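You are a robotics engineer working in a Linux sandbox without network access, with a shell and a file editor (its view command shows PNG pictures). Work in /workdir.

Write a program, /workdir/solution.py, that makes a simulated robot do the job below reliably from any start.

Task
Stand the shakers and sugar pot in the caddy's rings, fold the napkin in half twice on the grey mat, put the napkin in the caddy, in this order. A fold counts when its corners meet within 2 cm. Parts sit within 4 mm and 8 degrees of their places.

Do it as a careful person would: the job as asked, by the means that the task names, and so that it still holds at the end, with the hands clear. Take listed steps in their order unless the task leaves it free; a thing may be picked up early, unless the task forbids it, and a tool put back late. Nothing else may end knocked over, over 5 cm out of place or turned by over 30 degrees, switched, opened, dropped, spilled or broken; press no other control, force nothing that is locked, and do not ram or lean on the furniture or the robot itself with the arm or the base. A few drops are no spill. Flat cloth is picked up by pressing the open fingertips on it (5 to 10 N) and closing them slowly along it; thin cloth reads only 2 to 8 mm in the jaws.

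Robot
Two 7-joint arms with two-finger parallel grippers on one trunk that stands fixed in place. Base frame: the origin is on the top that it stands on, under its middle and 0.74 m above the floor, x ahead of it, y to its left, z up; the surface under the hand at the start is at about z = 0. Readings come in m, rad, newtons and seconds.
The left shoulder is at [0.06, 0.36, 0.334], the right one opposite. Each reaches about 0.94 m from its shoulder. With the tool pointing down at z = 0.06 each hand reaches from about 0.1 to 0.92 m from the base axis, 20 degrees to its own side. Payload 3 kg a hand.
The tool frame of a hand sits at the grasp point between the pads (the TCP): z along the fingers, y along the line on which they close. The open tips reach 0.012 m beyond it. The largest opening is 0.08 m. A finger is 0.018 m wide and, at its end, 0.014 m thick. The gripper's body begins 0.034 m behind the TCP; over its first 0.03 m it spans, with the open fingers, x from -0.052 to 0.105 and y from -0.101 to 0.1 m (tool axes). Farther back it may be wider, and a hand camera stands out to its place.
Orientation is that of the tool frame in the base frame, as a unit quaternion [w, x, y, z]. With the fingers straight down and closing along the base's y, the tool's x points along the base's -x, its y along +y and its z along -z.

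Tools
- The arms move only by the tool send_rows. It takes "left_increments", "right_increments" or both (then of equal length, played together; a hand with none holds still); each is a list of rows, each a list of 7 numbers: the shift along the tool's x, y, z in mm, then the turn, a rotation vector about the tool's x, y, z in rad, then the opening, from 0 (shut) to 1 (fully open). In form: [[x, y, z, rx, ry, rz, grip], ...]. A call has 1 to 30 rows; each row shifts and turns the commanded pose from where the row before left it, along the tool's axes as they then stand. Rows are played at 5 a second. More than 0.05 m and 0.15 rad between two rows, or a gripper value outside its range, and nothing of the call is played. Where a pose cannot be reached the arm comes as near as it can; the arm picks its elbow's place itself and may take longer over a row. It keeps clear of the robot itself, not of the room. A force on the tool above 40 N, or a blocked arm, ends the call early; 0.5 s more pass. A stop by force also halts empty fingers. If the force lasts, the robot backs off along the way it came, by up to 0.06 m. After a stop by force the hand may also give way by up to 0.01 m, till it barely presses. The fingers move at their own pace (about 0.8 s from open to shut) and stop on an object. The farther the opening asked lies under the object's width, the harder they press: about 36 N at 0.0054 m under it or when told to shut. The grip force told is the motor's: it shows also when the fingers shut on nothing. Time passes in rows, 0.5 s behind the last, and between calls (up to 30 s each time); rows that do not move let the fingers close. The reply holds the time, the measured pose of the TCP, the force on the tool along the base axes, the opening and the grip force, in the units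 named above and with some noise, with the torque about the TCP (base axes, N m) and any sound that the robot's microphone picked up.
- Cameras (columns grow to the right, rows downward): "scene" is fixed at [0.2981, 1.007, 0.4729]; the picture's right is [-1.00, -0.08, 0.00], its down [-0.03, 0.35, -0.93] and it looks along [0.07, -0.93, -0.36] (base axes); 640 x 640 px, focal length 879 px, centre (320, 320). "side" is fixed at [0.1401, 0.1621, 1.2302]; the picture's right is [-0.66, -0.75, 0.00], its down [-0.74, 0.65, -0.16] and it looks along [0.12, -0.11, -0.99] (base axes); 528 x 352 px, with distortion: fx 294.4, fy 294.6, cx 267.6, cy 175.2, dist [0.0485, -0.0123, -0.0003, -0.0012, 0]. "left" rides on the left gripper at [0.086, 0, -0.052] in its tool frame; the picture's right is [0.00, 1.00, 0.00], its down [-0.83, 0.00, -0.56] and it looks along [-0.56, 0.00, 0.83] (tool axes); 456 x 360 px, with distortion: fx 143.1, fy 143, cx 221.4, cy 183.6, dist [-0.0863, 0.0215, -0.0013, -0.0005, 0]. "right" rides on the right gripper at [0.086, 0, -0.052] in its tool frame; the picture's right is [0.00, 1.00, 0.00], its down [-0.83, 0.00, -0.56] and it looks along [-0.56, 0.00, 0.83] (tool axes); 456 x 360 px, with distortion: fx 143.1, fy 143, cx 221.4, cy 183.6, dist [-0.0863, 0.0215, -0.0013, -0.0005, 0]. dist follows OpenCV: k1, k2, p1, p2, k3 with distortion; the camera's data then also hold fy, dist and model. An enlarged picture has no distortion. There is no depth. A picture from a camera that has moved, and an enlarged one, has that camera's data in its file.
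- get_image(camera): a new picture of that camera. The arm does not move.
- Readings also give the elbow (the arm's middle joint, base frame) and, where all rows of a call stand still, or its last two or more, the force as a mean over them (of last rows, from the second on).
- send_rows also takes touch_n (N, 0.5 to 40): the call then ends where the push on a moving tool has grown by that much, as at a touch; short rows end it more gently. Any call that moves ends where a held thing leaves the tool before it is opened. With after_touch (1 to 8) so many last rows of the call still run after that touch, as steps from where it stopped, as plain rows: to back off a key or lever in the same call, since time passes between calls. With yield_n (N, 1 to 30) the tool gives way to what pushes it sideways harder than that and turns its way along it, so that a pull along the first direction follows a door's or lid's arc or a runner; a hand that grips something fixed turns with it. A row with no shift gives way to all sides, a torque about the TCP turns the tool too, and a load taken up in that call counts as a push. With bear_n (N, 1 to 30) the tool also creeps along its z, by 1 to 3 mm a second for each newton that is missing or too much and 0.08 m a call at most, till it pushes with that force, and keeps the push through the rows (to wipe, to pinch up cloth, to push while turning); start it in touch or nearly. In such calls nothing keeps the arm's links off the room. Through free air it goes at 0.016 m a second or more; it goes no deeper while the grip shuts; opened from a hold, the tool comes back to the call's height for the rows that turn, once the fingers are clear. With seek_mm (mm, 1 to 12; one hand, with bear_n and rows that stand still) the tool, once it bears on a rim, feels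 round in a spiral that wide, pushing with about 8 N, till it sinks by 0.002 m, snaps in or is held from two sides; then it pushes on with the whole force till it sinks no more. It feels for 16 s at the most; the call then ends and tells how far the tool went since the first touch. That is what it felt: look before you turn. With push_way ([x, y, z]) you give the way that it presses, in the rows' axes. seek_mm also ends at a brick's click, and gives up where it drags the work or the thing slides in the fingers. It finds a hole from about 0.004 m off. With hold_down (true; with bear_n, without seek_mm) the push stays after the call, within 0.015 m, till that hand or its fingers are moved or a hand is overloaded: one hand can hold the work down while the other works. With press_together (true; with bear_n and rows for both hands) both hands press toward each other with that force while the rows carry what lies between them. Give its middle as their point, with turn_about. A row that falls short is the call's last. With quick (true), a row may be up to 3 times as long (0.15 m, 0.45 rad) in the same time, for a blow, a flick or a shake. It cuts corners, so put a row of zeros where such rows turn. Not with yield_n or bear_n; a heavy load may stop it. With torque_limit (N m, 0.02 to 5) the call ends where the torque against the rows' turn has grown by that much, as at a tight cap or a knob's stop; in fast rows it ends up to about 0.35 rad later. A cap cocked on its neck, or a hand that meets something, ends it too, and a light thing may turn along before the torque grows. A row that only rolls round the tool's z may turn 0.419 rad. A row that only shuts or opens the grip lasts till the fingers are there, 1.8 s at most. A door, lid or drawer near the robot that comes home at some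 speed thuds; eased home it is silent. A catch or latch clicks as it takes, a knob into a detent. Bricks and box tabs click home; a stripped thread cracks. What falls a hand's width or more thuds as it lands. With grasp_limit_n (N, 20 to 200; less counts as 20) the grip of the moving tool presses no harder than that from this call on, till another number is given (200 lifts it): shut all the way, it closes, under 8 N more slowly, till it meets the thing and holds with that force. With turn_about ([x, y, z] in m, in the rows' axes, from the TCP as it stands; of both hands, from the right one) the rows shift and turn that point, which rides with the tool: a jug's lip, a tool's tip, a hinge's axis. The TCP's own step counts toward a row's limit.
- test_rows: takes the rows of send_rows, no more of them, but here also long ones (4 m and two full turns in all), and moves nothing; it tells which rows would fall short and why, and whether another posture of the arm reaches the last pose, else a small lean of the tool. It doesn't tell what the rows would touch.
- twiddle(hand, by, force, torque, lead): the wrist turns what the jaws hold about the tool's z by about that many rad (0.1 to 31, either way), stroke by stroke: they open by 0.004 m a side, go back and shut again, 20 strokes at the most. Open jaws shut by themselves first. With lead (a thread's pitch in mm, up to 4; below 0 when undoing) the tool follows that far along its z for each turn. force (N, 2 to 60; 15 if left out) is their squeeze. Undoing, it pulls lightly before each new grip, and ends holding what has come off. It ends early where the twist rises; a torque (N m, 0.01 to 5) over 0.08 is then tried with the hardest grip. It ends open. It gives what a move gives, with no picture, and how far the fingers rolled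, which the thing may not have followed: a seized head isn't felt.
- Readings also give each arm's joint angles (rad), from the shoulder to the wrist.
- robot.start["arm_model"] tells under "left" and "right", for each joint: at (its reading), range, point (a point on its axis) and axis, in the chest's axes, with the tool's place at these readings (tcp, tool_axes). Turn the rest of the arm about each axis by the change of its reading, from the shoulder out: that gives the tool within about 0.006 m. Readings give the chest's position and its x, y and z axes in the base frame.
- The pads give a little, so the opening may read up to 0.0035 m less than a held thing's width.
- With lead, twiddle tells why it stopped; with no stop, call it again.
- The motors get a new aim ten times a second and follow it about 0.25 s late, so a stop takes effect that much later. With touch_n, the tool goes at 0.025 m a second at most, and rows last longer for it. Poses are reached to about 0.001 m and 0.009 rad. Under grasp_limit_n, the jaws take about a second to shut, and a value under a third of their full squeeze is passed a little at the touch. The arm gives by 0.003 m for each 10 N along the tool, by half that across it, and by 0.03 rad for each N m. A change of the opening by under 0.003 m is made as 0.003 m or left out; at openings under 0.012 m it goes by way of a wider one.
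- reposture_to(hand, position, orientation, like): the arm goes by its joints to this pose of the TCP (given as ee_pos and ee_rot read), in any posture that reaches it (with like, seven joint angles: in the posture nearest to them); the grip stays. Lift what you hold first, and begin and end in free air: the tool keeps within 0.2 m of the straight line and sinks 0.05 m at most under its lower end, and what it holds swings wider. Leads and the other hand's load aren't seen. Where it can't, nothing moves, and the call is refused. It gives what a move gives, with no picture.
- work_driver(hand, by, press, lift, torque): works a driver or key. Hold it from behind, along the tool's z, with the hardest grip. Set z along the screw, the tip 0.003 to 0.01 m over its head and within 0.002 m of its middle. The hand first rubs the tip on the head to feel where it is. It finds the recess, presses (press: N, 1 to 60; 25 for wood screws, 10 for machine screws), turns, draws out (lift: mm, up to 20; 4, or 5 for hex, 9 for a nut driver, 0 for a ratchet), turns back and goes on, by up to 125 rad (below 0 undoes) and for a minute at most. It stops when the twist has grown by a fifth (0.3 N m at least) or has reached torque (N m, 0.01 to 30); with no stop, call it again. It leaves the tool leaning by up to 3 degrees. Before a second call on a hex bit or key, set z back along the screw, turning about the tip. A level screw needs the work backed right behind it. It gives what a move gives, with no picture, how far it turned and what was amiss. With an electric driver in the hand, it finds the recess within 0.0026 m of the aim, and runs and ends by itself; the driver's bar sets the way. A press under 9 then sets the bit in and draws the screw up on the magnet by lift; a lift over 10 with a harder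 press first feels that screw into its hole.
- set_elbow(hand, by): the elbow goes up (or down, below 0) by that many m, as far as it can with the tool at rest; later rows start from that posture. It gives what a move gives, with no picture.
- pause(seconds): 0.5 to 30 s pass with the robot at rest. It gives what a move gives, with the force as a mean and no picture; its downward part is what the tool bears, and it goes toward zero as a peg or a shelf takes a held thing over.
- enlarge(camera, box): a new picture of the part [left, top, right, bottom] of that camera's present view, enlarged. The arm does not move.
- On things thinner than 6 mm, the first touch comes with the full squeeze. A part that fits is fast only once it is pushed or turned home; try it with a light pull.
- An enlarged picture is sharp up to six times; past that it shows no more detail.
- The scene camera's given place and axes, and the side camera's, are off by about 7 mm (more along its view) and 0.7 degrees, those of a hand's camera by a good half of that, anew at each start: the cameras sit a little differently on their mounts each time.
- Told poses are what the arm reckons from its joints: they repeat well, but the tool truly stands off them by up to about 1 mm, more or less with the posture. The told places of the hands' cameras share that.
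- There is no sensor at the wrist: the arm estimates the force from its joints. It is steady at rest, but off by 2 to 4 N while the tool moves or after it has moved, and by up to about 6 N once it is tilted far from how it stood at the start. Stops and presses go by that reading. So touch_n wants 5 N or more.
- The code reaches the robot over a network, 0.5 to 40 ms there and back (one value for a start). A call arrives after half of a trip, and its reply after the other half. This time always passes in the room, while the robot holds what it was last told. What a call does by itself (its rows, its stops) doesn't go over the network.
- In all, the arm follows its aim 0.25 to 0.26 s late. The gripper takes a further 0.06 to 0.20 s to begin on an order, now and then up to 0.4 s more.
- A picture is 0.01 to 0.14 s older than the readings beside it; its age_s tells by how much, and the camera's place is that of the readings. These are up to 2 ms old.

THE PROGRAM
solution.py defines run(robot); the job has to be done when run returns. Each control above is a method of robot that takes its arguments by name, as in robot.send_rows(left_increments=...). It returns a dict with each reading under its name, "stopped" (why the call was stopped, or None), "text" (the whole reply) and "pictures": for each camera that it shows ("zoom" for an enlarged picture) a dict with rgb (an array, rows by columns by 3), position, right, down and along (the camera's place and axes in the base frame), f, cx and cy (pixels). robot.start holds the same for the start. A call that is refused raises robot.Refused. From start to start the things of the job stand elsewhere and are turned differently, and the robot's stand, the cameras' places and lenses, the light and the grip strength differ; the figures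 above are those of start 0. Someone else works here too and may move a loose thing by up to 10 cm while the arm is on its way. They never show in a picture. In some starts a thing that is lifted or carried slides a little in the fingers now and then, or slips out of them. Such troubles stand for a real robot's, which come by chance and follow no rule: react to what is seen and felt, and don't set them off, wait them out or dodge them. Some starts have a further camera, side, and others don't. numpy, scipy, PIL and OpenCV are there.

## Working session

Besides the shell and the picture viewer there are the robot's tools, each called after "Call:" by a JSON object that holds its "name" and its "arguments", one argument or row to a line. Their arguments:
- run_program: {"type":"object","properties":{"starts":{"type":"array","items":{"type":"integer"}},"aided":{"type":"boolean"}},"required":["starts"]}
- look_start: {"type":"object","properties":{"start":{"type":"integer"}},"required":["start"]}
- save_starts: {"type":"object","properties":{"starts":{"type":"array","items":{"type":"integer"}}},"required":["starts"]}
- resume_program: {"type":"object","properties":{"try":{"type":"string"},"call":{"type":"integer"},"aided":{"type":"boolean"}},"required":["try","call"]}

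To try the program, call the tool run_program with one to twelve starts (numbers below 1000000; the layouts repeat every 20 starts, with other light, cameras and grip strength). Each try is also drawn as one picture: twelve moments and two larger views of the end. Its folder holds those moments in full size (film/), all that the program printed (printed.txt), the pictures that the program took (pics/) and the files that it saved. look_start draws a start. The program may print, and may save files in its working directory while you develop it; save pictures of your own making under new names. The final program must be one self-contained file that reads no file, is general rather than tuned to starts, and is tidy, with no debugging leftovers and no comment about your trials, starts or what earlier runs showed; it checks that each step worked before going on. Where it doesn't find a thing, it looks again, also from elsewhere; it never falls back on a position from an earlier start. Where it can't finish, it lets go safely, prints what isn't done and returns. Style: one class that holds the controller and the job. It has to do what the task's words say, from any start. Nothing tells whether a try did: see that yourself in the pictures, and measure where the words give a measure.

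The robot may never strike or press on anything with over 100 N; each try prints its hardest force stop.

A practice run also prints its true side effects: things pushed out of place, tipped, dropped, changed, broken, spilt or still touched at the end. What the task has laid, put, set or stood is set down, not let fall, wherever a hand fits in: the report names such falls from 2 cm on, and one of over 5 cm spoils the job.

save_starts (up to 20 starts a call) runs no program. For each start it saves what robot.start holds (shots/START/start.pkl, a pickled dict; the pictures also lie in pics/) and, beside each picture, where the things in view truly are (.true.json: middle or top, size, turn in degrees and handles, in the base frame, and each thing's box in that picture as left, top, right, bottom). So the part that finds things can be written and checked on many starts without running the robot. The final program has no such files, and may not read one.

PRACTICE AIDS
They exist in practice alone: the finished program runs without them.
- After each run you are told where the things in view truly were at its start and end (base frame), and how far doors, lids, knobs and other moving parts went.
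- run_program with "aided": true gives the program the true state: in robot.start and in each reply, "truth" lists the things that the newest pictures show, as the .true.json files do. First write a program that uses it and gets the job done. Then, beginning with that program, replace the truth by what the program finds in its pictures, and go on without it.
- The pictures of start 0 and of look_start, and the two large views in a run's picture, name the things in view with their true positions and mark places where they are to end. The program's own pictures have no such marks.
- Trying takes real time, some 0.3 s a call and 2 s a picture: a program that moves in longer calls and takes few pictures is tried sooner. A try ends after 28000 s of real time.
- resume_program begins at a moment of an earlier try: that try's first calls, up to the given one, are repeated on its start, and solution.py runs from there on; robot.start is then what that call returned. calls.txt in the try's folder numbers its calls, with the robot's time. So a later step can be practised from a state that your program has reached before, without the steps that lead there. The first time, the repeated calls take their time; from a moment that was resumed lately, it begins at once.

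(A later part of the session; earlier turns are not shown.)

```bash
cd /workdir; cat src/00_head.py src/10_geom.py src/40_napkin.py src/45_hand.py src/60_ctrl.py
```

```text
"""Set the caddy: shakers and sugar pot into their rings, then the napkin, folded twice, into the tray."""
from collections import namedtuple

import cv2
import numpy as np
from scipy import ndimage
from scipy.optimize import least_squares, minimize
from scipy.spatial.transform import Rotation

HANDS = ("left", "right")
UP = np.array([0.0, 0.0, 1.0])


# ---------------------------------------------------------------- geometry

def unit(v):
    v = np.asarray(v, float)
    return v / (np.linalg.norm(v, axis=-1, keepdims=True) + 1e-12)


def length(v):
    return float(np.linalg.norm(v))


def heading(v):
    return float(np.arctan2(v[1], v[0]))


def direction(angle):
    return np.stack([np.cos(angle), np.sin(angle)], -1)


def left_of(v):
    return np.array([-v[1], v[0]])


def wrap(angle):
    return (angle + np.pi) % (2 * np.pi) - np.pi


def at(xy, z):
    """Points of the plane, put at a height."""
    xy = np.asarray(xy, float)[..., :2]
    return np.concatenate([xy, np.broadcast_to(z, xy.shape[:-1])[..., None]], -1)


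def pointing_down(yaw=0.0, pitch=0.0):
    """Tool orientation; its back faces yaw (the camera the other way) and the wrist leans back by pitch."""
    return Rotation.from_euler("ZY", [yaw, pitch]) * Rotation.from_matrix(np.diag([-1.0, 1.0, -1.0]))


def leaning(rot, angle, toward):
    """The same tool orientation with the wrist leant toward a level direction."""
    return Rotation.from_rotvec(angle * at(left_of(unit(toward)), 0.0)) * rot


def in_frame(frame, local):
    """Base-frame place of points given in a level frame (x, y, angle)."""
    along = direction(frame[2])
    local = np.asarray(local, float)
    return frame[:2] + local[..., :1] * along + local[..., 1:] * left_of(along)


def turned(v, angle):
    return in_frame(np.array([0.0, 0.0, angle]), v)


def rectangle(box):
    """Corners, anticlockwise, of (x, y, angle, length, width)."""
    along = direction(box[2])
    signs = np.array([[-1, -1], [1, -1], [1, 1], [-1, 1]]) / 2
    return np.array(box[:2]) + signs[:, :1] * box[3] * along + signs[:, 1:] * box[4] * left_of(along)


def bounding_box(points):
    """Smallest (x, y, angle, length, width) round some points, with the angle nearest to the base's x."""
    centre, size, angle = cv2.minAreaRect(np.float32(points) * 1000)
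    quarters = round(angle / 90)
    size = size[::-1] if quarters % 2 else size
    return np.array([centre[0] / 1000, centre[1] / 1000, np.radians(angle - 90 * quarters),
                     size[0] / 1000, size[1] / 1000])


# ---------------------------------------------------------------- the napkin

def cloth_mask(view):
    """The pixels that have the napkin's yellow."""
    tint = tints(view, 0.7)
    return (tint[..., 1] > 0.42) & (tint[..., 0] < 0.1 + 0.2 * tint[..., 1])


def hide_caddy(view, mask, caddy):
    """A mask without the pixels that the caddy's rings and walls cover, or their mirror image in its floor."""
    mask, side = np.uint8(mask), 2 * TRAY_HALF + 0.006
    boxes = [(*in_frame(caddy, (-0.145, 0.0)), caddy[2], 0.072, 0.212)]
    boxes += [(*caddy[:2] + (TRAY_HALF - TRAY_WALL / 2) * direction(angle), angle, TRAY_WALL + 0.006, side)
              for angle in caddy[2] + np.arange(4) * np.pi / 2]
    for box in boxes:
        corners = np.concatenate([at(rectangle(box), z) for z in (2 * CADDY_FLOOR - CADDY_TOP, CADDY_TOP)])
        cv2.fillConvexPoly(mask, cv2.convexHull(np.int32(project(view, corners).round().clip(-5000, 5000))), 0)
    return mask > 0


def outline_of(view, mask, z):
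    """The rim of the largest patch of a mask, laid on a level plane: anticlockwise, a point to the millimetre."""
    patch = largest_blob(opened(closed(mask, 1), 1))
    if patch.sum() < 300:
        return None
    fine = cv2.resize(cv2.GaussianBlur(np.float32(patch), (0, 0), 0.7), None, fx=2, fy=2) > 0.5
    rim = max(cv2.findContours(np.uint8(fine), cv2.RETR_EXTERNAL, cv2.CHAIN_APPROX_NONE)[0], key=len)[:, 0]
    rim = on_plane(view, ndimage.gaussian_filter1d(rim / 2 - 0.25, 1.5, axis=0, mode="wrap"), z)
    rim = rim if cv2.contourArea(np.float32(rim), True) > 0 else rim[::-1]
    along = np.r_[0.0, np.cumsum(np.linalg.norm(np.diff(rim, axis=0), axis=1))]
    return np.stack([np.interp(np.arange(0, along[-1], 0.001), along, axis) for axis in rim.T], 1)


def area_of(outline):
    return cv2.contourArea(np.float32(outline))


def corners_of(outline):
    """The outline's sharp points and blunt extremes, each with its inward direction and how like a corner it is."""
    def bend(span):
        ahead, behind = np.roll(outline, -span, 0) - outline, outline - np.roll(outline, span, 0)
        return wrap(np.arctan2(*ahead.T[::-1]) - np.arctan2(*behind.T[::-1]))

    def leg(index, way):
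        points = outline[(index + way * np.arange(4, 26)) % len(outline)]
        return points.mean(0), unit(points[-6:].mean(0) - points[:6].mean(0))

    sharpness = bend(10) + bend(24)
    hull = cv2.convexHull(np.float32(outline))
    corners = []
    for index in np.flatnonzero((sharpness == ndimage.maximum_filter1d(sharpness, 50, mode="wrap")) & (sharpness > 1.3)):
        (a, ahead), (b, behind) = leg(index, 1), leg(index, -1)
        angle = np.arccos(np.clip(ahead @ behind, -1, 1))
        inward, point = unit(ahead + behind), outline[index]
        blunt = 0.01
        if 0.6 < angle < 2.4:
            meet = a + np.linalg.solve(np.array([ahead, -behind]).T, b - a)[0] * ahead
            blunt = length(meet - point)
            point = meet if blunt < 0.004 else point
        sunk = max(0.0, cv2.pointPolygonTest(hull, tuple(point), True))
        flaws = np.array([(angle - np.pi / 2) / 0.6, (bend(45)[index] - np.pi / 2) / 0.9, blunt / 0.006, sunk / 0.02])
        if flaws @ flaws < 2.0:
            corners.append(Corner(point, inward, np.exp(-flaws @ flaws), index))
    for outward in direction(bounding_box(outline)[2] + np.array([1, 3, 5, 7]) * np.pi / 4):
        index = np.argmax(outline @ outward)
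        if all(length(corner.point - outline[index]) > 0.035 for corner in corners):
            corners.append(Corner(outline[index], -outward, 0.0, index))
    return corners


def corner_toward(outline, outward):
    """Where the edges meet at the corner that lies farthest in a direction, whatever the tip itself does."""
    tip = np.argmax(outline @ outward)
    legs = [outline[(tip + way * np.arange(14, 60)) % len(outline)] for way in (1, -1)]
    ways = [unit(leg[-15:].mean(0) - leg[:15].mean(0)) for leg in legs]
    if abs(ways[0] @ ways[1]) > 0.6:
        return outline[tip]
    reach = np.linalg.solve(np.array([ways[0], -ways[1]]).T, legs[1].mean(0) - legs[0].mean(0))[0]
    return legs[0].mean(0) + reach * ways[0]


def quadrangle(outline):
    """The corners of a folded napkin: near right, far right, far left, near left."""
    angle = bounding_box(outline)[2]
    return np.array([corner_toward(outline, direction(angle + k * np.pi / 4)) for k in (-3, -1, 1, 3)])


def sides_of(points):
    return np.linalg.norm(np.roll(points, -1, 0) - points, axis=1)


def is_flat(corners, share):
    """Whether the napkin lies open, with four good corners as far apart as they can be."""
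    points = np.array([corner.point for corner in sorted(corners, key=lambda c: c.index) if corner.merit > 0.4])
    return share > 0.92 and len(points) == 4 and sides_of(points).min() > NAPKIN - 0.02


def is_folded(outline, folds):
    """Whether an outline is that of the napkin folded in half once or twice, with its corners together."""
    corners = quadrangle(outline)
    excess = sides_of(corners) - NAPKIN * np.array([1 / folds, 0.5] * 2)
    print("shape", folds, (corners * 1000).round().astype(int).tolist(), (excess * 1000).round(), round(area_of(outline) / area_of(corners), 3))
    return -0.03 < excess.min() and excess.max() < 0.025 and abs(area_of(outline) / area_of(corners) - 1) < 0.1


def edge_offset(view, point, outward, z, reach=0.025):
    """How far beyond a point the cloth ends, over a finger's width; None if it doesn't end within reach."""
    out = np.arange(-reach, reach, 0.0005)
    band = point + out[:, None] * outward + np.linspace(-0.008, 0.008, 9)[:, None, None] * left_of(outward)
    cloth = sample(np.float32(cloth_mask(view)), project(view, at(band, z))) > 0.5
    ends = [out[np.flatnonzero(row)[-1]] for row in cloth if row.any() and not row[-1]]
    return float(np.median(ends)) if len(ends) > 4 else None


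def shifted(grip, inward=0.0, along=0.0):
    return grip._replace(place=grip.place + inward * grip.inward + along * grip.along)


def back_to_back(grips):
    """Grips close together, with the hands' backs facing and their wrists leant apart as far as they need."""
    pitch = np.interp(length(grips["right"].place - grips["left"].place), (0.1, 0.16), (0.36, 0.2))
    return {hand: grip._replace(rotation=pointing_down(heading(grip.along), -pitch - more))
            for (hand, grip), more in zip(grips.items(), (0.02, -0.02))}


def short_edge_grips(ends, side, flap, margins, gap):
    """Grips for the left and the right hand at the ends of a folded napkin's far (side 1) or near (-1) edge."""
    along = unit(ends[1] - ends[0])
    inward = -side * left_of(along)
    return back_to_back({hand: Grip(end + way * margin * along + flap * inward, inward, way * along, None, flap, margin, gap)
                         for hand, end, way, margin in zip(HANDS, ends, (1, -1), margins)})


def over_edge(grips, ends):
    """The same grips, moved so that the edge which they hold will end on a line between two points."""
    along, (left, right) = unit(ends[1] - ends[0]), grips.values()
    span = min(length(right.place - left.place), length(ends[1] - ends[0]) - left.margin - right.margin)
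    middle = np.mean(ends, 0) + (left.margin - right.margin) / 2 * along
    return {hand: grip._replace(place=middle + way * span / 2 * along + grip.flap * left_of(along),
                                inward=-left_of(along), along=-way * along,
                                rotation=Rotation.from_euler("z", heading(-way * along) - heading(grip.along)) * grip.rotation)
            for (hand, grip), way in zip(grips.items(), (-1, 1))}


def waypoint(grip, ahead, z, opening=0.0, tilt=0.0):
    """The hand some way inward of a grip, with its tips at a height and the inner one higher than the other by tilt."""
    height = TIP_HEIGHT + abs(grip.rotation.apply([0.008, 0.0, 0.0])[2]) + z
    lean = tilt / (max(opening, 0.02) + TIP_THICKNESS)
    return at(grip.place + ahead * grip.inward, height), leaning(grip.rotation, lean, -grip.inward), opening


def astride(grip, layers=1, part=1.0, z=0.0):
    """The waypoint with the inner fingertip pressed on the cloth, and the outer one a part of its gap away."""
    step = SQUASHED * layers * (grip.gap > grip.flap)
    return waypoint(grip, -part * grip.gap / 2, SQUASHED * layers - 0.4 * step - PRESS + z, part * grip.gap, step)


# ---------------------------------------------------------------- the hand's room

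def hand_points(opening):
    """Points on the fingers, body, camera and wrist, in the tool frame."""
    def block(xs, ys, zs):
        return np.stack(np.meshgrid(xs, ys, zs), -1).reshape(-1, 3)

    across = np.linspace(-0.101, 0.101, 15)
    parts = [block((-0.009, 0.009), np.outer((-1, 1), (opening / 2, opening / 2 + thick)).ravel(), z)
             for z, thick in ((0.012, 0.014), (-0.011, 0.02), (-0.034, 0.028))]
    parts += [block((-0.02, 0.0, 0.02), across, -0.034), block((-0.032, 0.032), across, (-0.05, -0.08, -0.11)),
              block(-0.052, (-0.02, 0.02), (-0.05, -0.085)),
              block((0.05, 0.07, 0.088, 0.105), (-0.015, 0.015), (-0.047, -0.066))]
    parts += [circle(np.zeros(2), 0.05, z, 10)[0] for z in (-0.12, -0.17, -0.22, -0.27)]
    return np.concatenate(parts)


def clearance(points, posts, fence):
    """Least distance of some points from upright posts (x, y, radius, bottom, top) and from the plane x = fence."""
    posts = np.asarray(posts, float)[:, None]
    beside = np.linalg.norm(points[:, :2] - posts[..., :2], axis=2) - posts[..., 2]
    above = np.maximum(points[:, 2] - posts[..., 4], posts[..., 3] - points[:, 2])
    return min(np.maximum(beside, above).min(), fence - points[:, 0].max())


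def swept(points, poses):
    """Where points of the tool frame pass on the way through poses (position, rotation)."""
    passed = []
    for (a, first), (b, second) in zip(poses, poses[1:]):
        swing = (first.inv() * second).as_rotvec()
        for part in np.linspace(0, 1, 2 + int(length(b - a) / 0.015 + length(swing) / 0.15)):
            passed.append(a + part * (b - a) + (first * Rotation.from_rotvec(part * swing)).apply(points))
    return np.concatenate(passed)


def backed_off(position, rotation, distance=0.1):
    return position - rotation.apply(distance * UP)


def yaw_of(rotation):
    return heading(rotation.apply([-1.0, 0.0, 0.0]))


class CaddyJob:
    """The controller of the two arms and their cameras, and the steps of the job."""

    def __init__(self, robot):
        self.robot = robot
        self.reading = start = robot.start
        self.opening = {hand: FULL_OPENING for hand in HANDS}
        self.shoulder = {hand: np.add(start["arm_model"][hand]["point"][0], start["chest position"]) for hand in HANDS}
        self.lens = {hand: (start["pictures"][hand], *self.pose(hand)) for hand in HANDS}
        self.mount = {hand: np.zeros(6) for hand in HANDS}
        self.mat = self.caddy = self.napkin = None
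        self.loose, self.held = [], []
        self.filled = set()
        self.folds = 0
        self.tried, self.stretched = [], False

    # ------------------------------------------------------------ moving

    def position(self, hand):
        return np.array(self.reading[hand + "_ee_pos"])

    def rotation(self, hand):
        return Rotation.from_quat(np.roll(self.reading[hand + "_ee_rot"], -1))

    def width(self, hand):
        return self.reading[hand + "_grip_width"]

    def bearing(self, hand, place):
        """The direction in which a place lies from the hand's shoulder."""
        return heading(place[:2] - self.shoulder[hand][:2])

    def wrist_turn(self, hand, place, yaw):
        """How far the wrist is turned from the middle of its range with the hand's back facing yaw."""
        return wrap(yaw - self.bearing(hand, place) - WRIST_MIDDLE[hand])

    def reaches(self, hand, position, rotation):
        """A quick estimate of whether the arm can take a pose."""
        wrist = backed_off(position, rotation, 0.207) - self.shoulder[hand]
        turn = self.wrist_turn(hand, position, yaw_of(rotation))
        apart = length((position - self.shoulder[OTHER[hand]])[:2])
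        return length(wrist) < 0.79 and length(wrist[:2]) > 0.33 and abs(turn) < WRIST_RANGE and apart > 0.26

    def rows_for(self, paths, step, turn):
        """Rows that take hands together through waypoints (position, rotation, opening), and where each row ends.

        None keeps a part of a waypoint as it was.
        """
        now = {hand: (*self.pose(hand), self.opening[hand]) for hand in paths}
        rows, places = ({hand: [] for hand in paths} for _ in range(2))
        for leg in zip(*paths.values()):
            goal = {hand: [old if new is None else new for old, new in zip(now[hand], (*point, None, None))]
                    for hand, point in zip(paths, leg)}
            shift = {hand: goal[hand][0] - now[hand][0] for hand in paths}
            swing = {hand: (now[hand][1].inv() * goal[hand][1]).as_rotvec() for hand in paths}
            count = int(np.ceil(max(max(length(shift[hand]) / step, length(swing[hand]) / turn, 1) for hand in paths)))
            for hand in paths:
                for k, opening in enumerate(np.linspace(now[hand][2], goal[hand][2], count + 1)[1:]):
                    rotation = now[hand][1] * Rotation.from_rotvec(swing[hand] * k / count)
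                    rows[hand].append([*rotation.inv().apply(shift[hand]) * 1000 / count, *swing[hand] / count,
                                       np.clip(opening / FULL_OPENING, 0, 1)])
                    places[hand].append(now[hand][0] + shift[hand] * (k + 1) / count)
            now = goal
        return {hand: np.array(rows[hand]) for hand in paths}, places

    def move(self, paths, step=0.045, turn=0.14, **options):
        """Play waypoints. Returns whether an asked-for touch ended the move; any other stop is an error."""
        rows, places = self.rows_for(paths, step, turn)
        for first in range(0, len(next(iter(rows.values()))), 30):
            part = {hand: rows[hand][first:first + 30] for hand in paths}
            self.reading = self.robot.send_rows(**{hand + "_increments": part[hand].tolist() for hand in paths},
                                                **options)
            self.opening.update({hand: part[hand][-1, 6] * FULL_OPENING for hand in paths})
            stopped = self.reading["stopped"]
            if stopped and ("as was asked" in stopped or "seek_mm" in options):
                return True
            if stopped:
                raise RuntimeError(stopped)
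            if any(length(self.position(hand) - places[hand][first:first + 30][-1]) > 0.012 for hand in paths):
                raise RuntimeError("an arm fell short of its aim")
        return False

    def route(self, hand, start, end, height):
        """Poses from one to another: up to a height, across with the wrist turning inside its range, and down."""
        shoulder = self.shoulder[hand]
        first, last = (at(position, max(position[2], height)) for position, _ in (start, end))
        yaws = [self.bearing(hand, position) + WRIST_MIDDLE[hand] + self.wrist_turn(hand, position, yaw_of(rotation))
                for position, rotation in (start, end)]
        leans = [Rotation.from_euler("z", -yaw) * rotation for yaw, (_, rotation) in zip(yaws, (start, end))]
        halfway = Rotation.from_euler("z", np.mean(yaws)) * Rotation.concatenate(leans).mean()
        middle = (first + last) / 2 - shoulder
        middle[:2] *= max(1.0, min(0.42, *(length((p - shoulder)[:2]) for p in (first, last))) / length(middle[:2]))
        return [(first, start[1]), (shoulder + middle, halfway), (last, end[1]), end]

    def pose(self, hand):
        return self.position(hand), self.rotation(hand)

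    def travel(self, hand, position, rotation, opening=None, height=CLEAR_HEIGHT, step=0.045):
        up, across, *down = self.route(hand, self.pose(hand), (position, rotation), height)
        self.move({hand: [up, (*across, opening), *down]}, step)

    def lower(self, hand, height, force=6):
        """Go straight down toward a height until the tool or its load touches; whether it did."""
        return self.move({hand: [(at(self.position(hand), height),)]}, touch_n=force)

    def feasible(self, paths):
        rows, _ = self.rows_for(paths, 0.2, 0.6)
        reply = self.robot.test_rows(**{hand + "_increments": rows[hand].tolist() for hand in paths})
        return "fall short" not in reply["text"]

    def set_opening(self, openings, **options):
        self.move({hand: [(None, None, opening)] * 3 for hand, opening in openings.items()}, **options)

    def attempt(self, step, *arguments, **options):
        """Run a step; whether it went through without trouble."""
        try:
            step(*arguments, **options)
        except (RuntimeError, self.robot.Refused) as trouble:
            print(f"Trouble: {trouble}")
            return False
        return True

    def settle_at(self, hand, position, rotation, opening):
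        """Go to a pose in free air and see to it that the elbow stands upright there."""
        there = (length(self.position(hand) - position) < 0.02
                 or self.attempt(self.travel, hand, position, rotation, opening))
        if not there or np.abs(self.reading[hand + "_joint angles"])[[2, 4]].max() > 0.3:
            turn = self.wrist_turn(hand, position, yaw_of(rotation)) + WRIST_MIDDLE[hand]
            mirror = -1.0 if hand == "left" else 1.0
            self.reading = self.robot.reposture_to(
                hand=hand, position=position.tolist(), orientation=np.roll(rotation.as_quat(), 1).tolist(),
                like=[mirror * self.bearing(hand, position), 0.0, 0.0, 2.4, 0.0, 0.9, -mirror * turn])

    def park(self, hand):
        """Take a hand out of the other's way."""
        outward = 0.6 if hand == "left" else -0.6
        self.settle_at(hand, at(self.shoulder[hand][:2] + 0.38 * direction(outward), 0.3), pointing_down(outward),
                       FULL_OPENING)

    # ------------------------------------------------------------ looking

    def look(self, hand, centre, half, top=0.0):
        """An enlarged view, by a hand's camera, of the box round a place on the table."""
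        picture, position, rotation = self.lens[hand]
        points = np.array([at(centre[:2] + half * np.array([x, y]), z)
                           for x in (-1, 0, 1) for y in (-1, 0, 1) for z in (0.0, top)])
        as_at_start = position + (rotation * self.rotation(hand).inv()).apply(points - self.position(hand))
        lens = make_view(picture)
        rays = np.clip((project(lens, as_at_start) - lens["centre"]) / lens["f"], -2, 2)
        square = (rays ** 2).sum(1, keepdims=True)
        pixels = lens["centre"] + lens["f"] * rays * (1 + picture["dist"][0] * square + picture["dist"][1] * square ** 2)
        size = np.array(picture["rgb"].shape[1::-1])
        low = np.clip(pixels.min(0), 0, size - 40)
        box = np.r_[low, np.clip(pixels.max(0), low + 40, size)]
        zoom = self.robot.enlarge(camera=hand, box=box.astype(int).tolist())["pictures"]["zoom"]
        return make_view(zoom, self.mount[hand])

    def look_from_above(self, hand, centre, half, shift=(0.05, 0.0), yaw=0.0, pitch=0.3, top=0.0):
        self.travel(hand, at(centre[:2] + np.array(shift), 0.33), pointing_down(yaw, pitch), FULL_OPENING)
        return self.look(hand, centre, half, top)

    def find_workplace(self):
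        """Find the mat, and learn from its edges how the hands' cameras sit on their mounts."""
        self.park("left")
        for centre in ((0.4, -0.25), (0.4, -0.05), (0.4, -0.45), (0.35, 0.1)):
            mat = find_mat(self.look_from_above("right", np.array(centre), 0.45))
            if mat is not None:
                break
        else:
            raise RuntimeError("the mat wasn't found")
        pictures = []
        for hand, shift, yaw, pitch in (("right", (0.1, -0.11), 0.0, 0.45), ("right", (0.1, 0.13), 0.0, 0.35),
                                        ("right", (0.05, 0.08), np.pi / 2, 0.45), ("left", (0.02, 0.23), 0.0, 0.3),
                                        ("left", (0.02, 0.13), -np.pi / 2, 0.3)):
            if hand == "left":
                self.park("right")
            view = self.look_from_above(hand, mat, mat[3:] / 2 + 0.05, shift, yaw, pitch)
            pictures.append((hand, view["picture"]))
        self.mat, self.mount, share = fit_mounts(pictures, mat)
        if share < 0.4:
            raise RuntimeError("the mat's edges weren't seen clearly")
        self.park("left")
```

```bash
cd /workdir; cat src/20_pics.py src/70_stand.py; cat st.py; cat s4.py
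```

```text
# ---------------------------------------------------------------- pictures

def make_view(picture, mount=np.zeros(6)):
    """A picture with its camera, corrected by the mount's error (shift, turn) in the camera's own axes."""
    axes = np.array([picture["right"], picture["down"], picture["along"]], float).T
    return {"picture": picture, "rgb": np.float32(picture["rgb"]), "f": picture["f"],
            "centre": np.array([picture["cx"], picture["cy"]]) - 0.5,
            "eye": np.array(picture["position"]) + axes @ mount[:3],
            "axes": axes @ Rotation.from_rotvec(mount[3:]).as_matrix()}


def project(view, points):
    local = (points - view["eye"]) @ view["axes"]
    return view["f"] * local[..., :2] / np.maximum(local[..., 2:], 1e-4) + view["centre"]


def on_plane(view, pixels, z=0.0):
    rays = at((pixels - view["centre"]) / view["f"], 1.0) @ view["axes"].T
    return (view["eye"] + rays * ((z - view["eye"][2]) / rays[..., 2:]))[..., :2]


def sample(image, pixels):
    """The picture's values at any array of pixel places; NaN outside of it."""
    flat = np.float32(np.clip(pixels, -1e4, 1e4)).reshape(-1, 2)
    padded = np.concatenate([flat, np.zeros((-len(flat) % 1024, 2), np.float32)]).reshape(-1, 1024, 2)
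    values = cv2.remap(image, padded, None, cv2.INTER_LINEAR, borderMode=cv2.BORDER_CONSTANT,
                       borderValue=(np.nan,) * 4)
    return values.reshape((-1,) + image.shape[2:])[:len(flat)].reshape(pixels.shape[:-1] + image.shape[2:])


def floor_grid(low, high, cell):
    return np.stack(np.meshgrid(np.arange(low[0], high[0], cell), np.arange(low[1], high[1], cell),
                                indexing="ij"), -1)


def log_colour(view, blur):
    return np.log(cv2.GaussianBlur(view["rgb"], (0, 0), blur) + 6.0)


def largest_blob(mask):
    labels, count = ndimage.label(mask)
    if count == 0:
        return mask
    return labels == 1 + np.argmax(np.bincount(labels.ravel())[1:])


def disc(radius):
    return cv2.getStructuringElement(cv2.MORPH_ELLIPSE, (2 * radius + 1, 2 * radius + 1))


def opened(mask, radius):
    return cv2.morphologyEx(np.uint8(mask), cv2.MORPH_OPEN, disc(radius)) > 0


def closed(mask, radius):
    return cv2.morphologyEx(np.uint8(mask), cv2.MORPH_CLOSE, disc(radius)) > 0


def steps_across(view, image, points, normals, reach, least):
    """Pixels where the image rises most steeply near 3D points along their normals, and which were found."""
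    offsets = np.arange(-reach, reach + 1e-6, 0.0005)
    profiles = sample(image, project(view, points[:, None] + offsets[:, None] * normals[:, None]))
    slopes = np.nan_to_num(profiles[:, 4:] - profiles[:, :-4])
    best = np.clip(np.argmax(slopes, 1), 1, slopes.shape[1] - 2)
    before, peak, after = (slopes[np.arange(len(best)), best + k] for k in (-1, 0, 1))
    shift = np.clip((after - before) / (2 * (2 * peak - before - after) + 1e-9), -1, 1)
    found = (peak > least) & (peak >= np.maximum(before, after))
    return project(view, points + (offsets[best + 2] + 0.0005 * shift)[:, None] * normals), found


# ---------------------------------------------------------------- the mat, and the cameras' mounts

def find_mat(view):
    """The big patch that is bluer than the table, as a box; None if there is none."""
    grid = floor_grid((0.0, -0.8), (0.85, 0.3), 0.003)
    colour = sample(log_colour(view, 1.5), project(view, at(grid, 0.0)))
    blue, green = colour[..., 2] - colour[..., 0], colour[..., 1] - (colour[..., 0] + colour[..., 2]) / 2
    plain = (np.abs(blue) < 0.45) & (np.abs(green) < 0.16)
    if plain.sum() < 5000:
        return None
    level = cv2.threshold(np.uint8((blue[plain] + 0.5) * 255), 0, 255, cv2.THRESH_OTSU)[0] / 255 - 0.5
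    blob = largest_blob(opened(closed(plain & (blue > level), 2), 12))
    if blob.sum() < 5000:
        return None
    box = bounding_box(grid[blob])
    return box if blob.sum() * 0.003 ** 2 > 0.7 * box[3] * box[4] else None


def fit_mounts(pictures, mat):
    """Fit the mat's box and each hand camera's mount to the mat's edges in (hand, picture) pairs."""
    def mount(x, hand):
        return x[5:11] if hand == "left" else x[11:17]

    def sides(box):
        corners = rectangle(box)
        edges = np.roll(corners, -1, 0) - corners
        return corners, edges, unit(edges[:, ::-1] * [1, -1])

    def misses(x, seen):
        corners, _, normals = sides(x[:5])
        off = [((on_plane(make_view(picture, mount(x, hand)), pixels) - corners[side]) * normals[side]).sum(1)
               for hand, picture, pixels, side in seen]
        return np.concatenate(off + [x[5:] * np.tile([0.05] * 3 + [0.03] * 3, 2)]) * 1000

    x = np.r_[mat, np.zeros(12)]
    side = np.repeat(np.arange(4), 40)
    part = np.tile(np.linspace(0.04, 0.96, 40), 4)[:, None]
    for reach in (0.03, 0.01, 0.004):
        corners, edges, normals = sides(x[:5])
        seen = []
        for hand, picture in pictures:
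            view = make_view(picture, mount(x, hand))
            grey = cv2.GaussianBlur(view["rgb"].mean(2), (0, 0), 0.8)
            pixels, found = steps_across(view, grey, at(corners[side] + part * edges[side], 0.0),
                                         at(normals[side], 0.0), reach, 8.0)
            seen.append((hand, {**picture, "rgb": 0}, pixels[found], side[found]))
        x = least_squares(misses, x, args=(seen,), loss="soft_l1" if reach > 0.02 else "cauchy",
                          f_scale=reach * 120, x_scale=0.003, max_nfev=25).x
    share = np.sum(np.abs(misses(x, seen)[:-12]) < 1.0) / (len(side) * len(pictures))
    return x[:5], {hand: mount(x, hand) for hand in HANDS}, share

    # ------------------------------------------------------------ the shakers and the pot

    def locate_caddy(self):
        for centre in ((0.42, 0.1), (0.42, 0.28), (0.42, -0.08)):
            view = self.look_from_above("right", np.array(centre), 0.36)
            rough = find_caddy(view)
            if rough is None:
                continue
            caddy, match = fit_caddy(self.look("right", in_frame(rough, (-0.03, 0.0)), 0.17, CADDY_TOP), rough, 0.01, 0.05)
            if match > 0.58:
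                self.caddy = caddy
                return
        raise RuntimeError("the caddy wasn't found")

    def ring_place(self, ring):
        return in_frame(self.caddy, RINGS[ring][1])

    def seated(self, ring):
        return Thing(RINGS[ring][0], self.ring_place(ring), None, CADDY_FLOOR)

    def fence(self):
        """How far ahead the hands may go: little beyond the mat and the caddy."""
        return max(rectangle(self.mat)[:, 0].max(), self.caddy[0] + TRAY_HALF) + 0.05

    def survey(self):
        """Find the shakers and the pot that aren't in the rings yet."""
        wanted = [kind for ring, (kind, _, _) in enumerate(RINGS) if ring not in self.filled]
        views = []
        for hand, centre, shift in SURVEY_POSES:
            self.park(OTHER[hand])
            views.append(self.look_from_above(hand, np.array(centre), 0.25, shift, pitch=0.45, top=THING_TOP))
            if len(views) > 1:
                self.loose = find_things(views, wanted, [self.ring_place(ring) for ring in self.filled])
                if len(self.loose) == len(wanted):
                    return

    def posts(self, taken):
        """What a hand must keep clear of: the robot's own parts, the caddy and the things but for one."""
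        posts = [(0.0, 0.0, 0.08, 0.0, 0.14)]
        posts += [(*self.ring_place(ring), bore + RING_WALL, 0.0, CADDY_TOP) for ring, (_, _, bore) in enumerate(RINGS)]
        rim = rectangle((*self.caddy, *[2 * TRAY_HALF - 0.01] * 2))
        posts += [(*point, 0.007, 0.0, CADDY_TOP) for a, b in zip(rim, np.roll(rim, 1, 0))
                  for point in np.linspace(a, b, 14, endpoint=False)]
        for x, y, z in self.shoulder.values():
            posts += [(x, y, 0.075, 0.0, z), (x, y, 0.13, z - 0.07, z + 0.1)]
        for thing in self.loose + [self.seated(ring) for ring in self.filled]:
            radius = THINGS[thing.kind]["radius"]
            if thing is not taken and thing.yaw is None:
                posts.append((*thing.place, radius, 0.0, THING_TOP + thing.floor))
            elif thing is not taken:
                posts += [(*thing.place + k * direction(thing.yaw), radius, 0.0, 2 * radius) for k in (-0.035, 0.0, 0.01)]
        return posts

    def hand_yaws(self, hand, position, pitch, opening, posts, yaws=None):
        """Those of some yaws with which a hand can go to a place along its fingers, as (merit, yaw)."""
        points, fence, options = hand_points(opening), self.fence(), []
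        for yaw in np.arange(24) * np.pi / 12 if yaws is None else yaws:
            rotation = pointing_down(yaw, pitch)
            if all(self.reaches(hand, backed_off(position, rotation, back), rotation) for back in (0, 0.1)):
                passed = [backed_off(position, rotation, back) + rotation.apply(points) for back in (0, 0.03, 0.06, 0.1)]
                room = clearance(np.concatenate(passed), posts, fence)
                if room > 0.002:
                    turn = abs(wrap(yaw - self.bearing(hand, position)))
                    options.append((min(room, 0.012) + 0.1 * min(room, 0.04) - 0.0012 * turn, yaw))
        return options

    def side_spot(self):
        return self.mat[:2] + [0.03, 0.1]

    def goals(self, hand, thing, pitch, yaw, posts):
        """Where a thing, taken with this pitch and yaw, can be put next, as (merit, thing as put, tool rotation).

        A standing thing goes into a ring. A fallen one is stood up on the mat if it is held steeply enough,
        else laid there so that it can be.
        """
        opening = 2 * THINGS[thing.kind]["radius"] + 0.014
        if thing.yaw is None:
            ends = [(-0.002 * ring, self.seated(ring), pitch) for ring in range(len(RINGS))
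                    if RINGS[ring][0] == thing.kind and ring not in self.filled]
        else:
            upright = Thing(thing.kind, self.side_spot(), None, 0.0)
            ends = [(0.05, upright, pitch - np.pi / 2) if pitch == STEEP else (0.0, upright._replace(yaw=0.0), pitch)]
        goals = []
        for bonus, put, last_pitch in ends:
            for merit, last_yaw in self.hand_yaws(hand, hold_point(put), last_pitch, opening, posts):
                if put.yaw is not None:
                    put = put._replace(yaw=thing.yaw + last_yaw - yaw)
                    merit += 0.01 * np.sin(put.yaw)
                goals.append((merit + bonus, put, pointing_down(last_yaw, last_pitch)))
        return sorted(goals, key=lambda goal: -goal[0])[:2]

    def carrying_way(self, hand, thing, taking, goal, posts):
        """The lowest way, to above a goal, on which hand and load pass over the napkin and clear all else."""
        grasp, shape = hold_point(thing), THINGS[thing.kind]
        load = [girdle(thing, UP, shape["radius"], z, np.arange(8) * np.pi / 4)[0] for z in (0.0, 0.035, 0.07)]
        points = np.r_[hand_points(2 * shape["radius"]), taking.inv().apply(np.concatenate(load) - grasp)]
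        for height in max(grasp[2], goal[0][2] - CADDY_FLOOR) + np.array([0.048, 0.07, 0.095]):
            for short in (0.0, 0.09):
                way = self.route(hand, (grasp, taking), (goal[0] - [short, 0.0, 0.0], goal[1]), height)[:3]
                way += [(at(goal[0], height), goal[1])] * bool(short)
                if clearance(swept(points, way), posts, self.fence()) > 0.006:
                    return way
        return None

    def plan_transfer(self, thing):
        """A hand, its rotation, its way and the thing as put down, for moving a thing; None if there are none."""
        posts, grasp, plans = self.posts(thing), hold_point(thing), []
        opening = 2 * THINGS[thing.kind]["radius"] + 0.026
        if thing.yaw is None:
            grips = [(pitch, None) for pitch in (0.0, 0.2, -0.2, -0.4, -0.6)]
        else:
            grips = [(pitch, [yaw]) for pitch in (0.0, 0.3, 0.6, -0.2) for yaw in (thing.yaw, thing.yaw + np.pi)]
            grips.append((STEEP, [thing.yaw]))
        for hand in HANDS:
            for pitch, yaws in grips:
                options = self.hand_yaws(hand, grasp, pitch, opening, posts, yaws)
                for gain, put, setting in self.goals(hand, thing, pitch, options[0][1], posts) if options else ():
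                    plans += [(merit + gain - 0.006 * abs(pitch), hand, pointing_down(yaw, pitch), put, setting)
                              for merit, yaw in options]
        for _, hand, taking, put, setting in sorted(plans, key=lambda plan: -plan[0])[:60]:
            goal = (hold_point(put), setting)
            way = self.carrying_way(hand, thing, taking, goal, posts)
            if way:
                self.park(OTHER[hand])
                coming = self.route(hand, self.pose(hand), (backed_off(grasp, taking), taking), CLEAR_HEIGHT)
                if self.feasible({hand: coming + [(grasp,)] + way + [goal, (backed_off(*goal),)]}):
                    return hand, taking, way, put
        return None

    def inspect(self, hand, thing, rotation):
        """The thing's pose as seen from where the hand is about to take it."""
        self.travel(hand, backed_off(hold_point(thing), rotation), rotation, 2 * THINGS[thing.kind]["radius"] + 0.026)
        seen, edges, band = fit_thing([self.look(hand, thing.place, 0.07, THING_TOP)], thing, 0.045, ANY_YAW)
        print("inspect", seen, edges, band)
        if edges[0] < 0.56 or edges[0] + band[0] < 0.72:
            raise RuntimeError(f"the {thing.kind} isn't where it was")
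        return seen

    def take_thing(self, hand, thing, rotation):
        grasp, diameter = hold_point(thing), 2 * THINGS[thing.kind]["radius"]
        if thing.yaw is not None:
            rotation = Rotation.from_euler("z", wrap(2 * (thing.yaw - yaw_of(rotation))) / 2) * rotation
            grasp = grasp + 0.002 * UP
        self.move({hand: [(backed_off(grasp, rotation, 0.05), rotation)]})
        if self.move({hand: [(grasp,)]}, touch_n=9) and length(self.position(hand) - grasp) > 0.012:
            raise RuntimeError(f"the hand met something on its way to the {thing.kind}")
        self.set_opening({hand: 0.0}, grasp_limit_n=40)
        if abs(self.width(hand) - diameter) > 0.007:
            raise RuntimeError(f"the {thing.kind} wasn't caught")
        self.held = [hand]

    def let_go(self, hand):
        self.set_opening({hand: min(FULL_OPENING, self.width(hand) + 0.016)})
        self.held = []
        self.move({hand: [(backed_off(*self.pose(hand), 0.05),), (backed_off(*self.pose(hand)),)]}, 0.025)

    def put_in_ring(self, hand, ring):
        kind, height = RINGS[ring][0], hold_point(self.seated(ring))[2]
        self.check_caddy(hand, 0.005)
        self.move({hand: [(at(self.ring_place(ring), height + CADDY_TOP + 0.006),)]}, 0.02)
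        self.lower(hand, height - 0.008)
        if self.position(hand)[2] > height + 0.013:
            self.move({hand: [(None,)] * 2}, bear_n=8, seek_mm=7)
        elif self.position(hand)[2] > height + 0.003:
            self.lower(hand, height - 0.004, 10)
        print("depth", self.position(hand)[2] - height)
        if self.position(hand)[2] > height + 0.013:
            raise RuntimeError(f"the {kind} didn't go into its ring")
        self.let_go(hand)
        if not self.check_caddy(hand, 0.005) or not self.ring_holds(hand, ring):
            self.caddy = None
            raise RuntimeError(f"the {kind} doesn't stand in its ring")
        self.filled.add(ring)

    def check_caddy(self, hand, reach):
        """Refine the caddy's pose from where the hand is; whether it is seen there."""
        view = self.look(hand, in_frame(self.caddy, (-0.11, 0.0)), np.array([0.08, 0.13]), CADDY_TOP)
        caddy, match = fit_caddy(view, self.caddy, reach, 0.016)
        print("caddy", caddy, match)
        if match > 0.56:
            self.caddy = caddy
        return match > 0.56

    def ring_holds(self, hand, ring):
        thing = self.seated(ring)
        seen, edges, _ = fit_thing([self.look(hand, thing.place, 0.05, THING_TOP)], thing, 0.008)
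        print("seated", seen.place - thing.place, edges)
        return edges[0] > 0.6 and length(seen.place - thing.place) < 0.005

    def move_one_thing(self):
        """Take the next loose thing a stage further: onto its foot, or into a ring."""
        for thing in sorted(self.loose, key=lambda thing: (length(thing.place - self.side_spot()) > 0.08,
                                                           thing.kind, -thing.place[0])):
            plan = self.plan_transfer(thing)
            if plan:
                break
        else:
            raise RuntimeError("no way to take the shakers or the pot was found")
        hand, taking, way, put = plan
        print("plan", thing, hand, round(yaw_of(taking), 2), way[0][0][2].round(3), len(way), put)
        seen = self.inspect(hand, thing, taking)
        self.loose = [seen if other is thing else other for other in self.loose]
        if (length(seen.place - thing.place) > 0.01 or (seen.yaw is None) != (thing.yaw is None)
                or (seen.yaw is not None and abs(wrap(seen.yaw - thing.yaw)) > 0.3)):
            return
        self.take_thing(hand, seen, taking)
        self.loose = [other for other in self.loose if other is not seen]
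        self.move({hand: [(at(self.position(hand), way[0][0][2]),), *way[1:], (hold_point(put) + 0.04 * UP,)]}, 0.022)
        if put.floor:
            self.put_in_ring(hand, min(range(len(RINGS)), key=lambda ring: length(self.ring_place(ring) - put.place)))
        else:
            self.lower(hand, hold_point(put)[2] - 0.01)
            self.let_go(hand)
            self.loose.append(put)

    def stand_things(self):
        troubles = 0
        for _ in range(30):
            try:
                if self.caddy is None:
                    self.locate_caddy()
                if len(self.filled) == len(RINGS):
                    return
                if not self.loose:
                    self.survey()
                self.move_one_thing()
            except RuntimeError as trouble:
                print(trouble)
                troubles += 1
                self.loose = []
                self.withdraw()
                if troubles > 6:
                    break
        raise RuntimeError("the shakers and the pot aren't all in their rings")

    def withdraw(self):
        """After a trouble: set down what is still held, on the mat if that can be reached, and lift the hands."""
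        hands, self.held = self.held, []
        for hand in (hand for hand in hands if self.width(hand) > 0.02):
            spot = self.side_spot()
            self.attempt(self.move, {hand: [(backed_off(*self.pose(hand), 0.03),)]})
            self.attempt(self.travel, hand, at(spot, 0.1), self.rotation(hand), step=0.022)
            self.attempt(self.lower, hand, 0.012)
        for hand in HANDS:
            if self.position(hand)[2] < CLEAR_HEIGHT - 0.01:
                self.attempt(self.let_go, hand)
        for hand in sorted(HANDS, key=lambda hand: self.position(hand)[1] * (1 if hand == "right" else -1)):
            self.attempt(self.park, hand)

# st.py run: one line per start: pinch 1 (corner-tcp L,R) | fold 1 (B-A, C-D) | pinch 2 | fold 2 (B,C,D - A) | tray
import sys,glob,re,ast,numpy as np
f=lambda v:'(%d %d %d)'%tuple(np.round(v))
for d in sorted(glob.glob(f'/workdir/runs/{sys.argv[1]}'+'*'),key=lambda d:(d[:17],int(d.split('start')[1]))):
    L=open(d+'/log.txt').read().split('\n'); E=[]; s=d[23:]; tcp=None
    for l in L:
        m=re.search(r'K (\w+) (\[\[.*\]\])',l)
        if m: E.append((m.group(1),np.array(ast.literal_eval(m.group(2))),tcp))
        if '] tcp ' in l: tcp=np.array(ast.literal_eval(l.split('tcp ')[1]))*1000
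        if '] VAR' in l: s+=' '+re.sub(r'0\.0|[(), ]+',' ',l.split('VAR')[1]).replace('  ',' ').strip()+':'
    tags=[e[0] for e in E]; s+=' n%d'%tags.count('seen0')
    if 'seen1' in tags:
        i=len(tags)-1-tags[::-1].index('seen1'); h=max(j for j in range(i) if tags[j]=='held'); K,T=E[h][1:]
        B=np.argmin(np.linalg.norm(K-T[0],axis=1)); C=np.argmin(np.linalg.norm(K-T[1],axis=1)); A,D=sorted(set(range(4))-{B,C},key=lambda j:E[i][1][j,0])[:2]
        if '-p' in sys.argv: s+=' p'+f(K[B]-T[0])+f(K[C]-T[1])
        K=E[i][1]; s+=' F1'+f(K[B]-K[A])+f(K[C]-K[D])
        for t,K,T in E[i+1:]:
            sp=np.linalg.norm(K[:,None]-K,axis=2).max()
            if t=='held' and '-p' in sys.argv and sp>200: s+=' p'+f(K[C]-T[1])+f(K[D]-T[1])
            if t=='seen2': s+=' |'+''.join(f(K[j]-K[A]) for j in (B,C,D))+' %d'%sp
    tr=[l.split('Trouble:')[1][:60] for l in L if 'Trouble' in l]
    print(s,*(['T%d'%len(tr),tr[-1]] if tr else []))
# s4.py runs: transfer: corners A,B,C,D relative to the right TCP at each sub-step
import sys,glob,re,ast,numpy as np
f=lambda v:'(%s)'%' '.join('%d'%x for x in np.round(v))
for d in sorted(sum([glob.glob(f'/workdir/runs/{a}*') for a in sys.argv[1:]],[]),key=lambda d:(d[:17],int(d.split('start')[1]))):
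    L=open(d+'/log.txt').read().split('\n'); E=[]
    for l in L:
        m=re.search(r'K (\w+) (\[\[.*\]\])',l)
        if m: E.append((m.group(1),np.array(ast.literal_eval(m.group(2)))))
        if '] tcp ' in l: E.append(('tcp',np.array(ast.literal_eval(l.split('tcp ')[1]))[1]*1000))
        if '] w pinch' in l or '] press' in l: E.append(('txt',l.split(']',1)[1]))
    tags=[e[0] for e in E]
    if 'air' not in tags: continue
    i=tags.index('seen2'); K=[e[1] for e in E[:i] if e[0]=='aimed'][-1]; o=np.argsort(K[:,0]); K1=[e[1] for e in E[:tags.index('seen1')] if e[0]=='mid'][-1]
    A,B=sorted(o[:2],key=lambda k:K1[k,2]); D,C=sorted(o[2:],key=lambda k:K1[k,2]); o=[A,B,C,D]
    print(d[14:],*[re.sub(r'-?\d\.\d+(e-\d+)?',lambda m:'%.1f'%(float(m.group())*(1000 if abs(float(m.group()))<.05 else 1)),e[1].replace('np.float64','')) for e in E[i:] if e[0]=='txt'])
    T=None
    for j in range(i+1,len(E)):
        t,K=E[j]
        if t in('txt','tcp'): continue
        near=[E[k][1] for k in ((j+1,j+2,j+3,j-1) if t!='held' else (j-1,)) if k<len(E) and E[k][0]=='tcp']
        if near: T=near[0]
        print('   %-5s'%t,*[f(K[c]-[T[0],T[1],0 if t not in('air',) else T[2]]) for c in o],'%d'%np.linalg.norm(K[:,None]-K,axis=2).max())
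```

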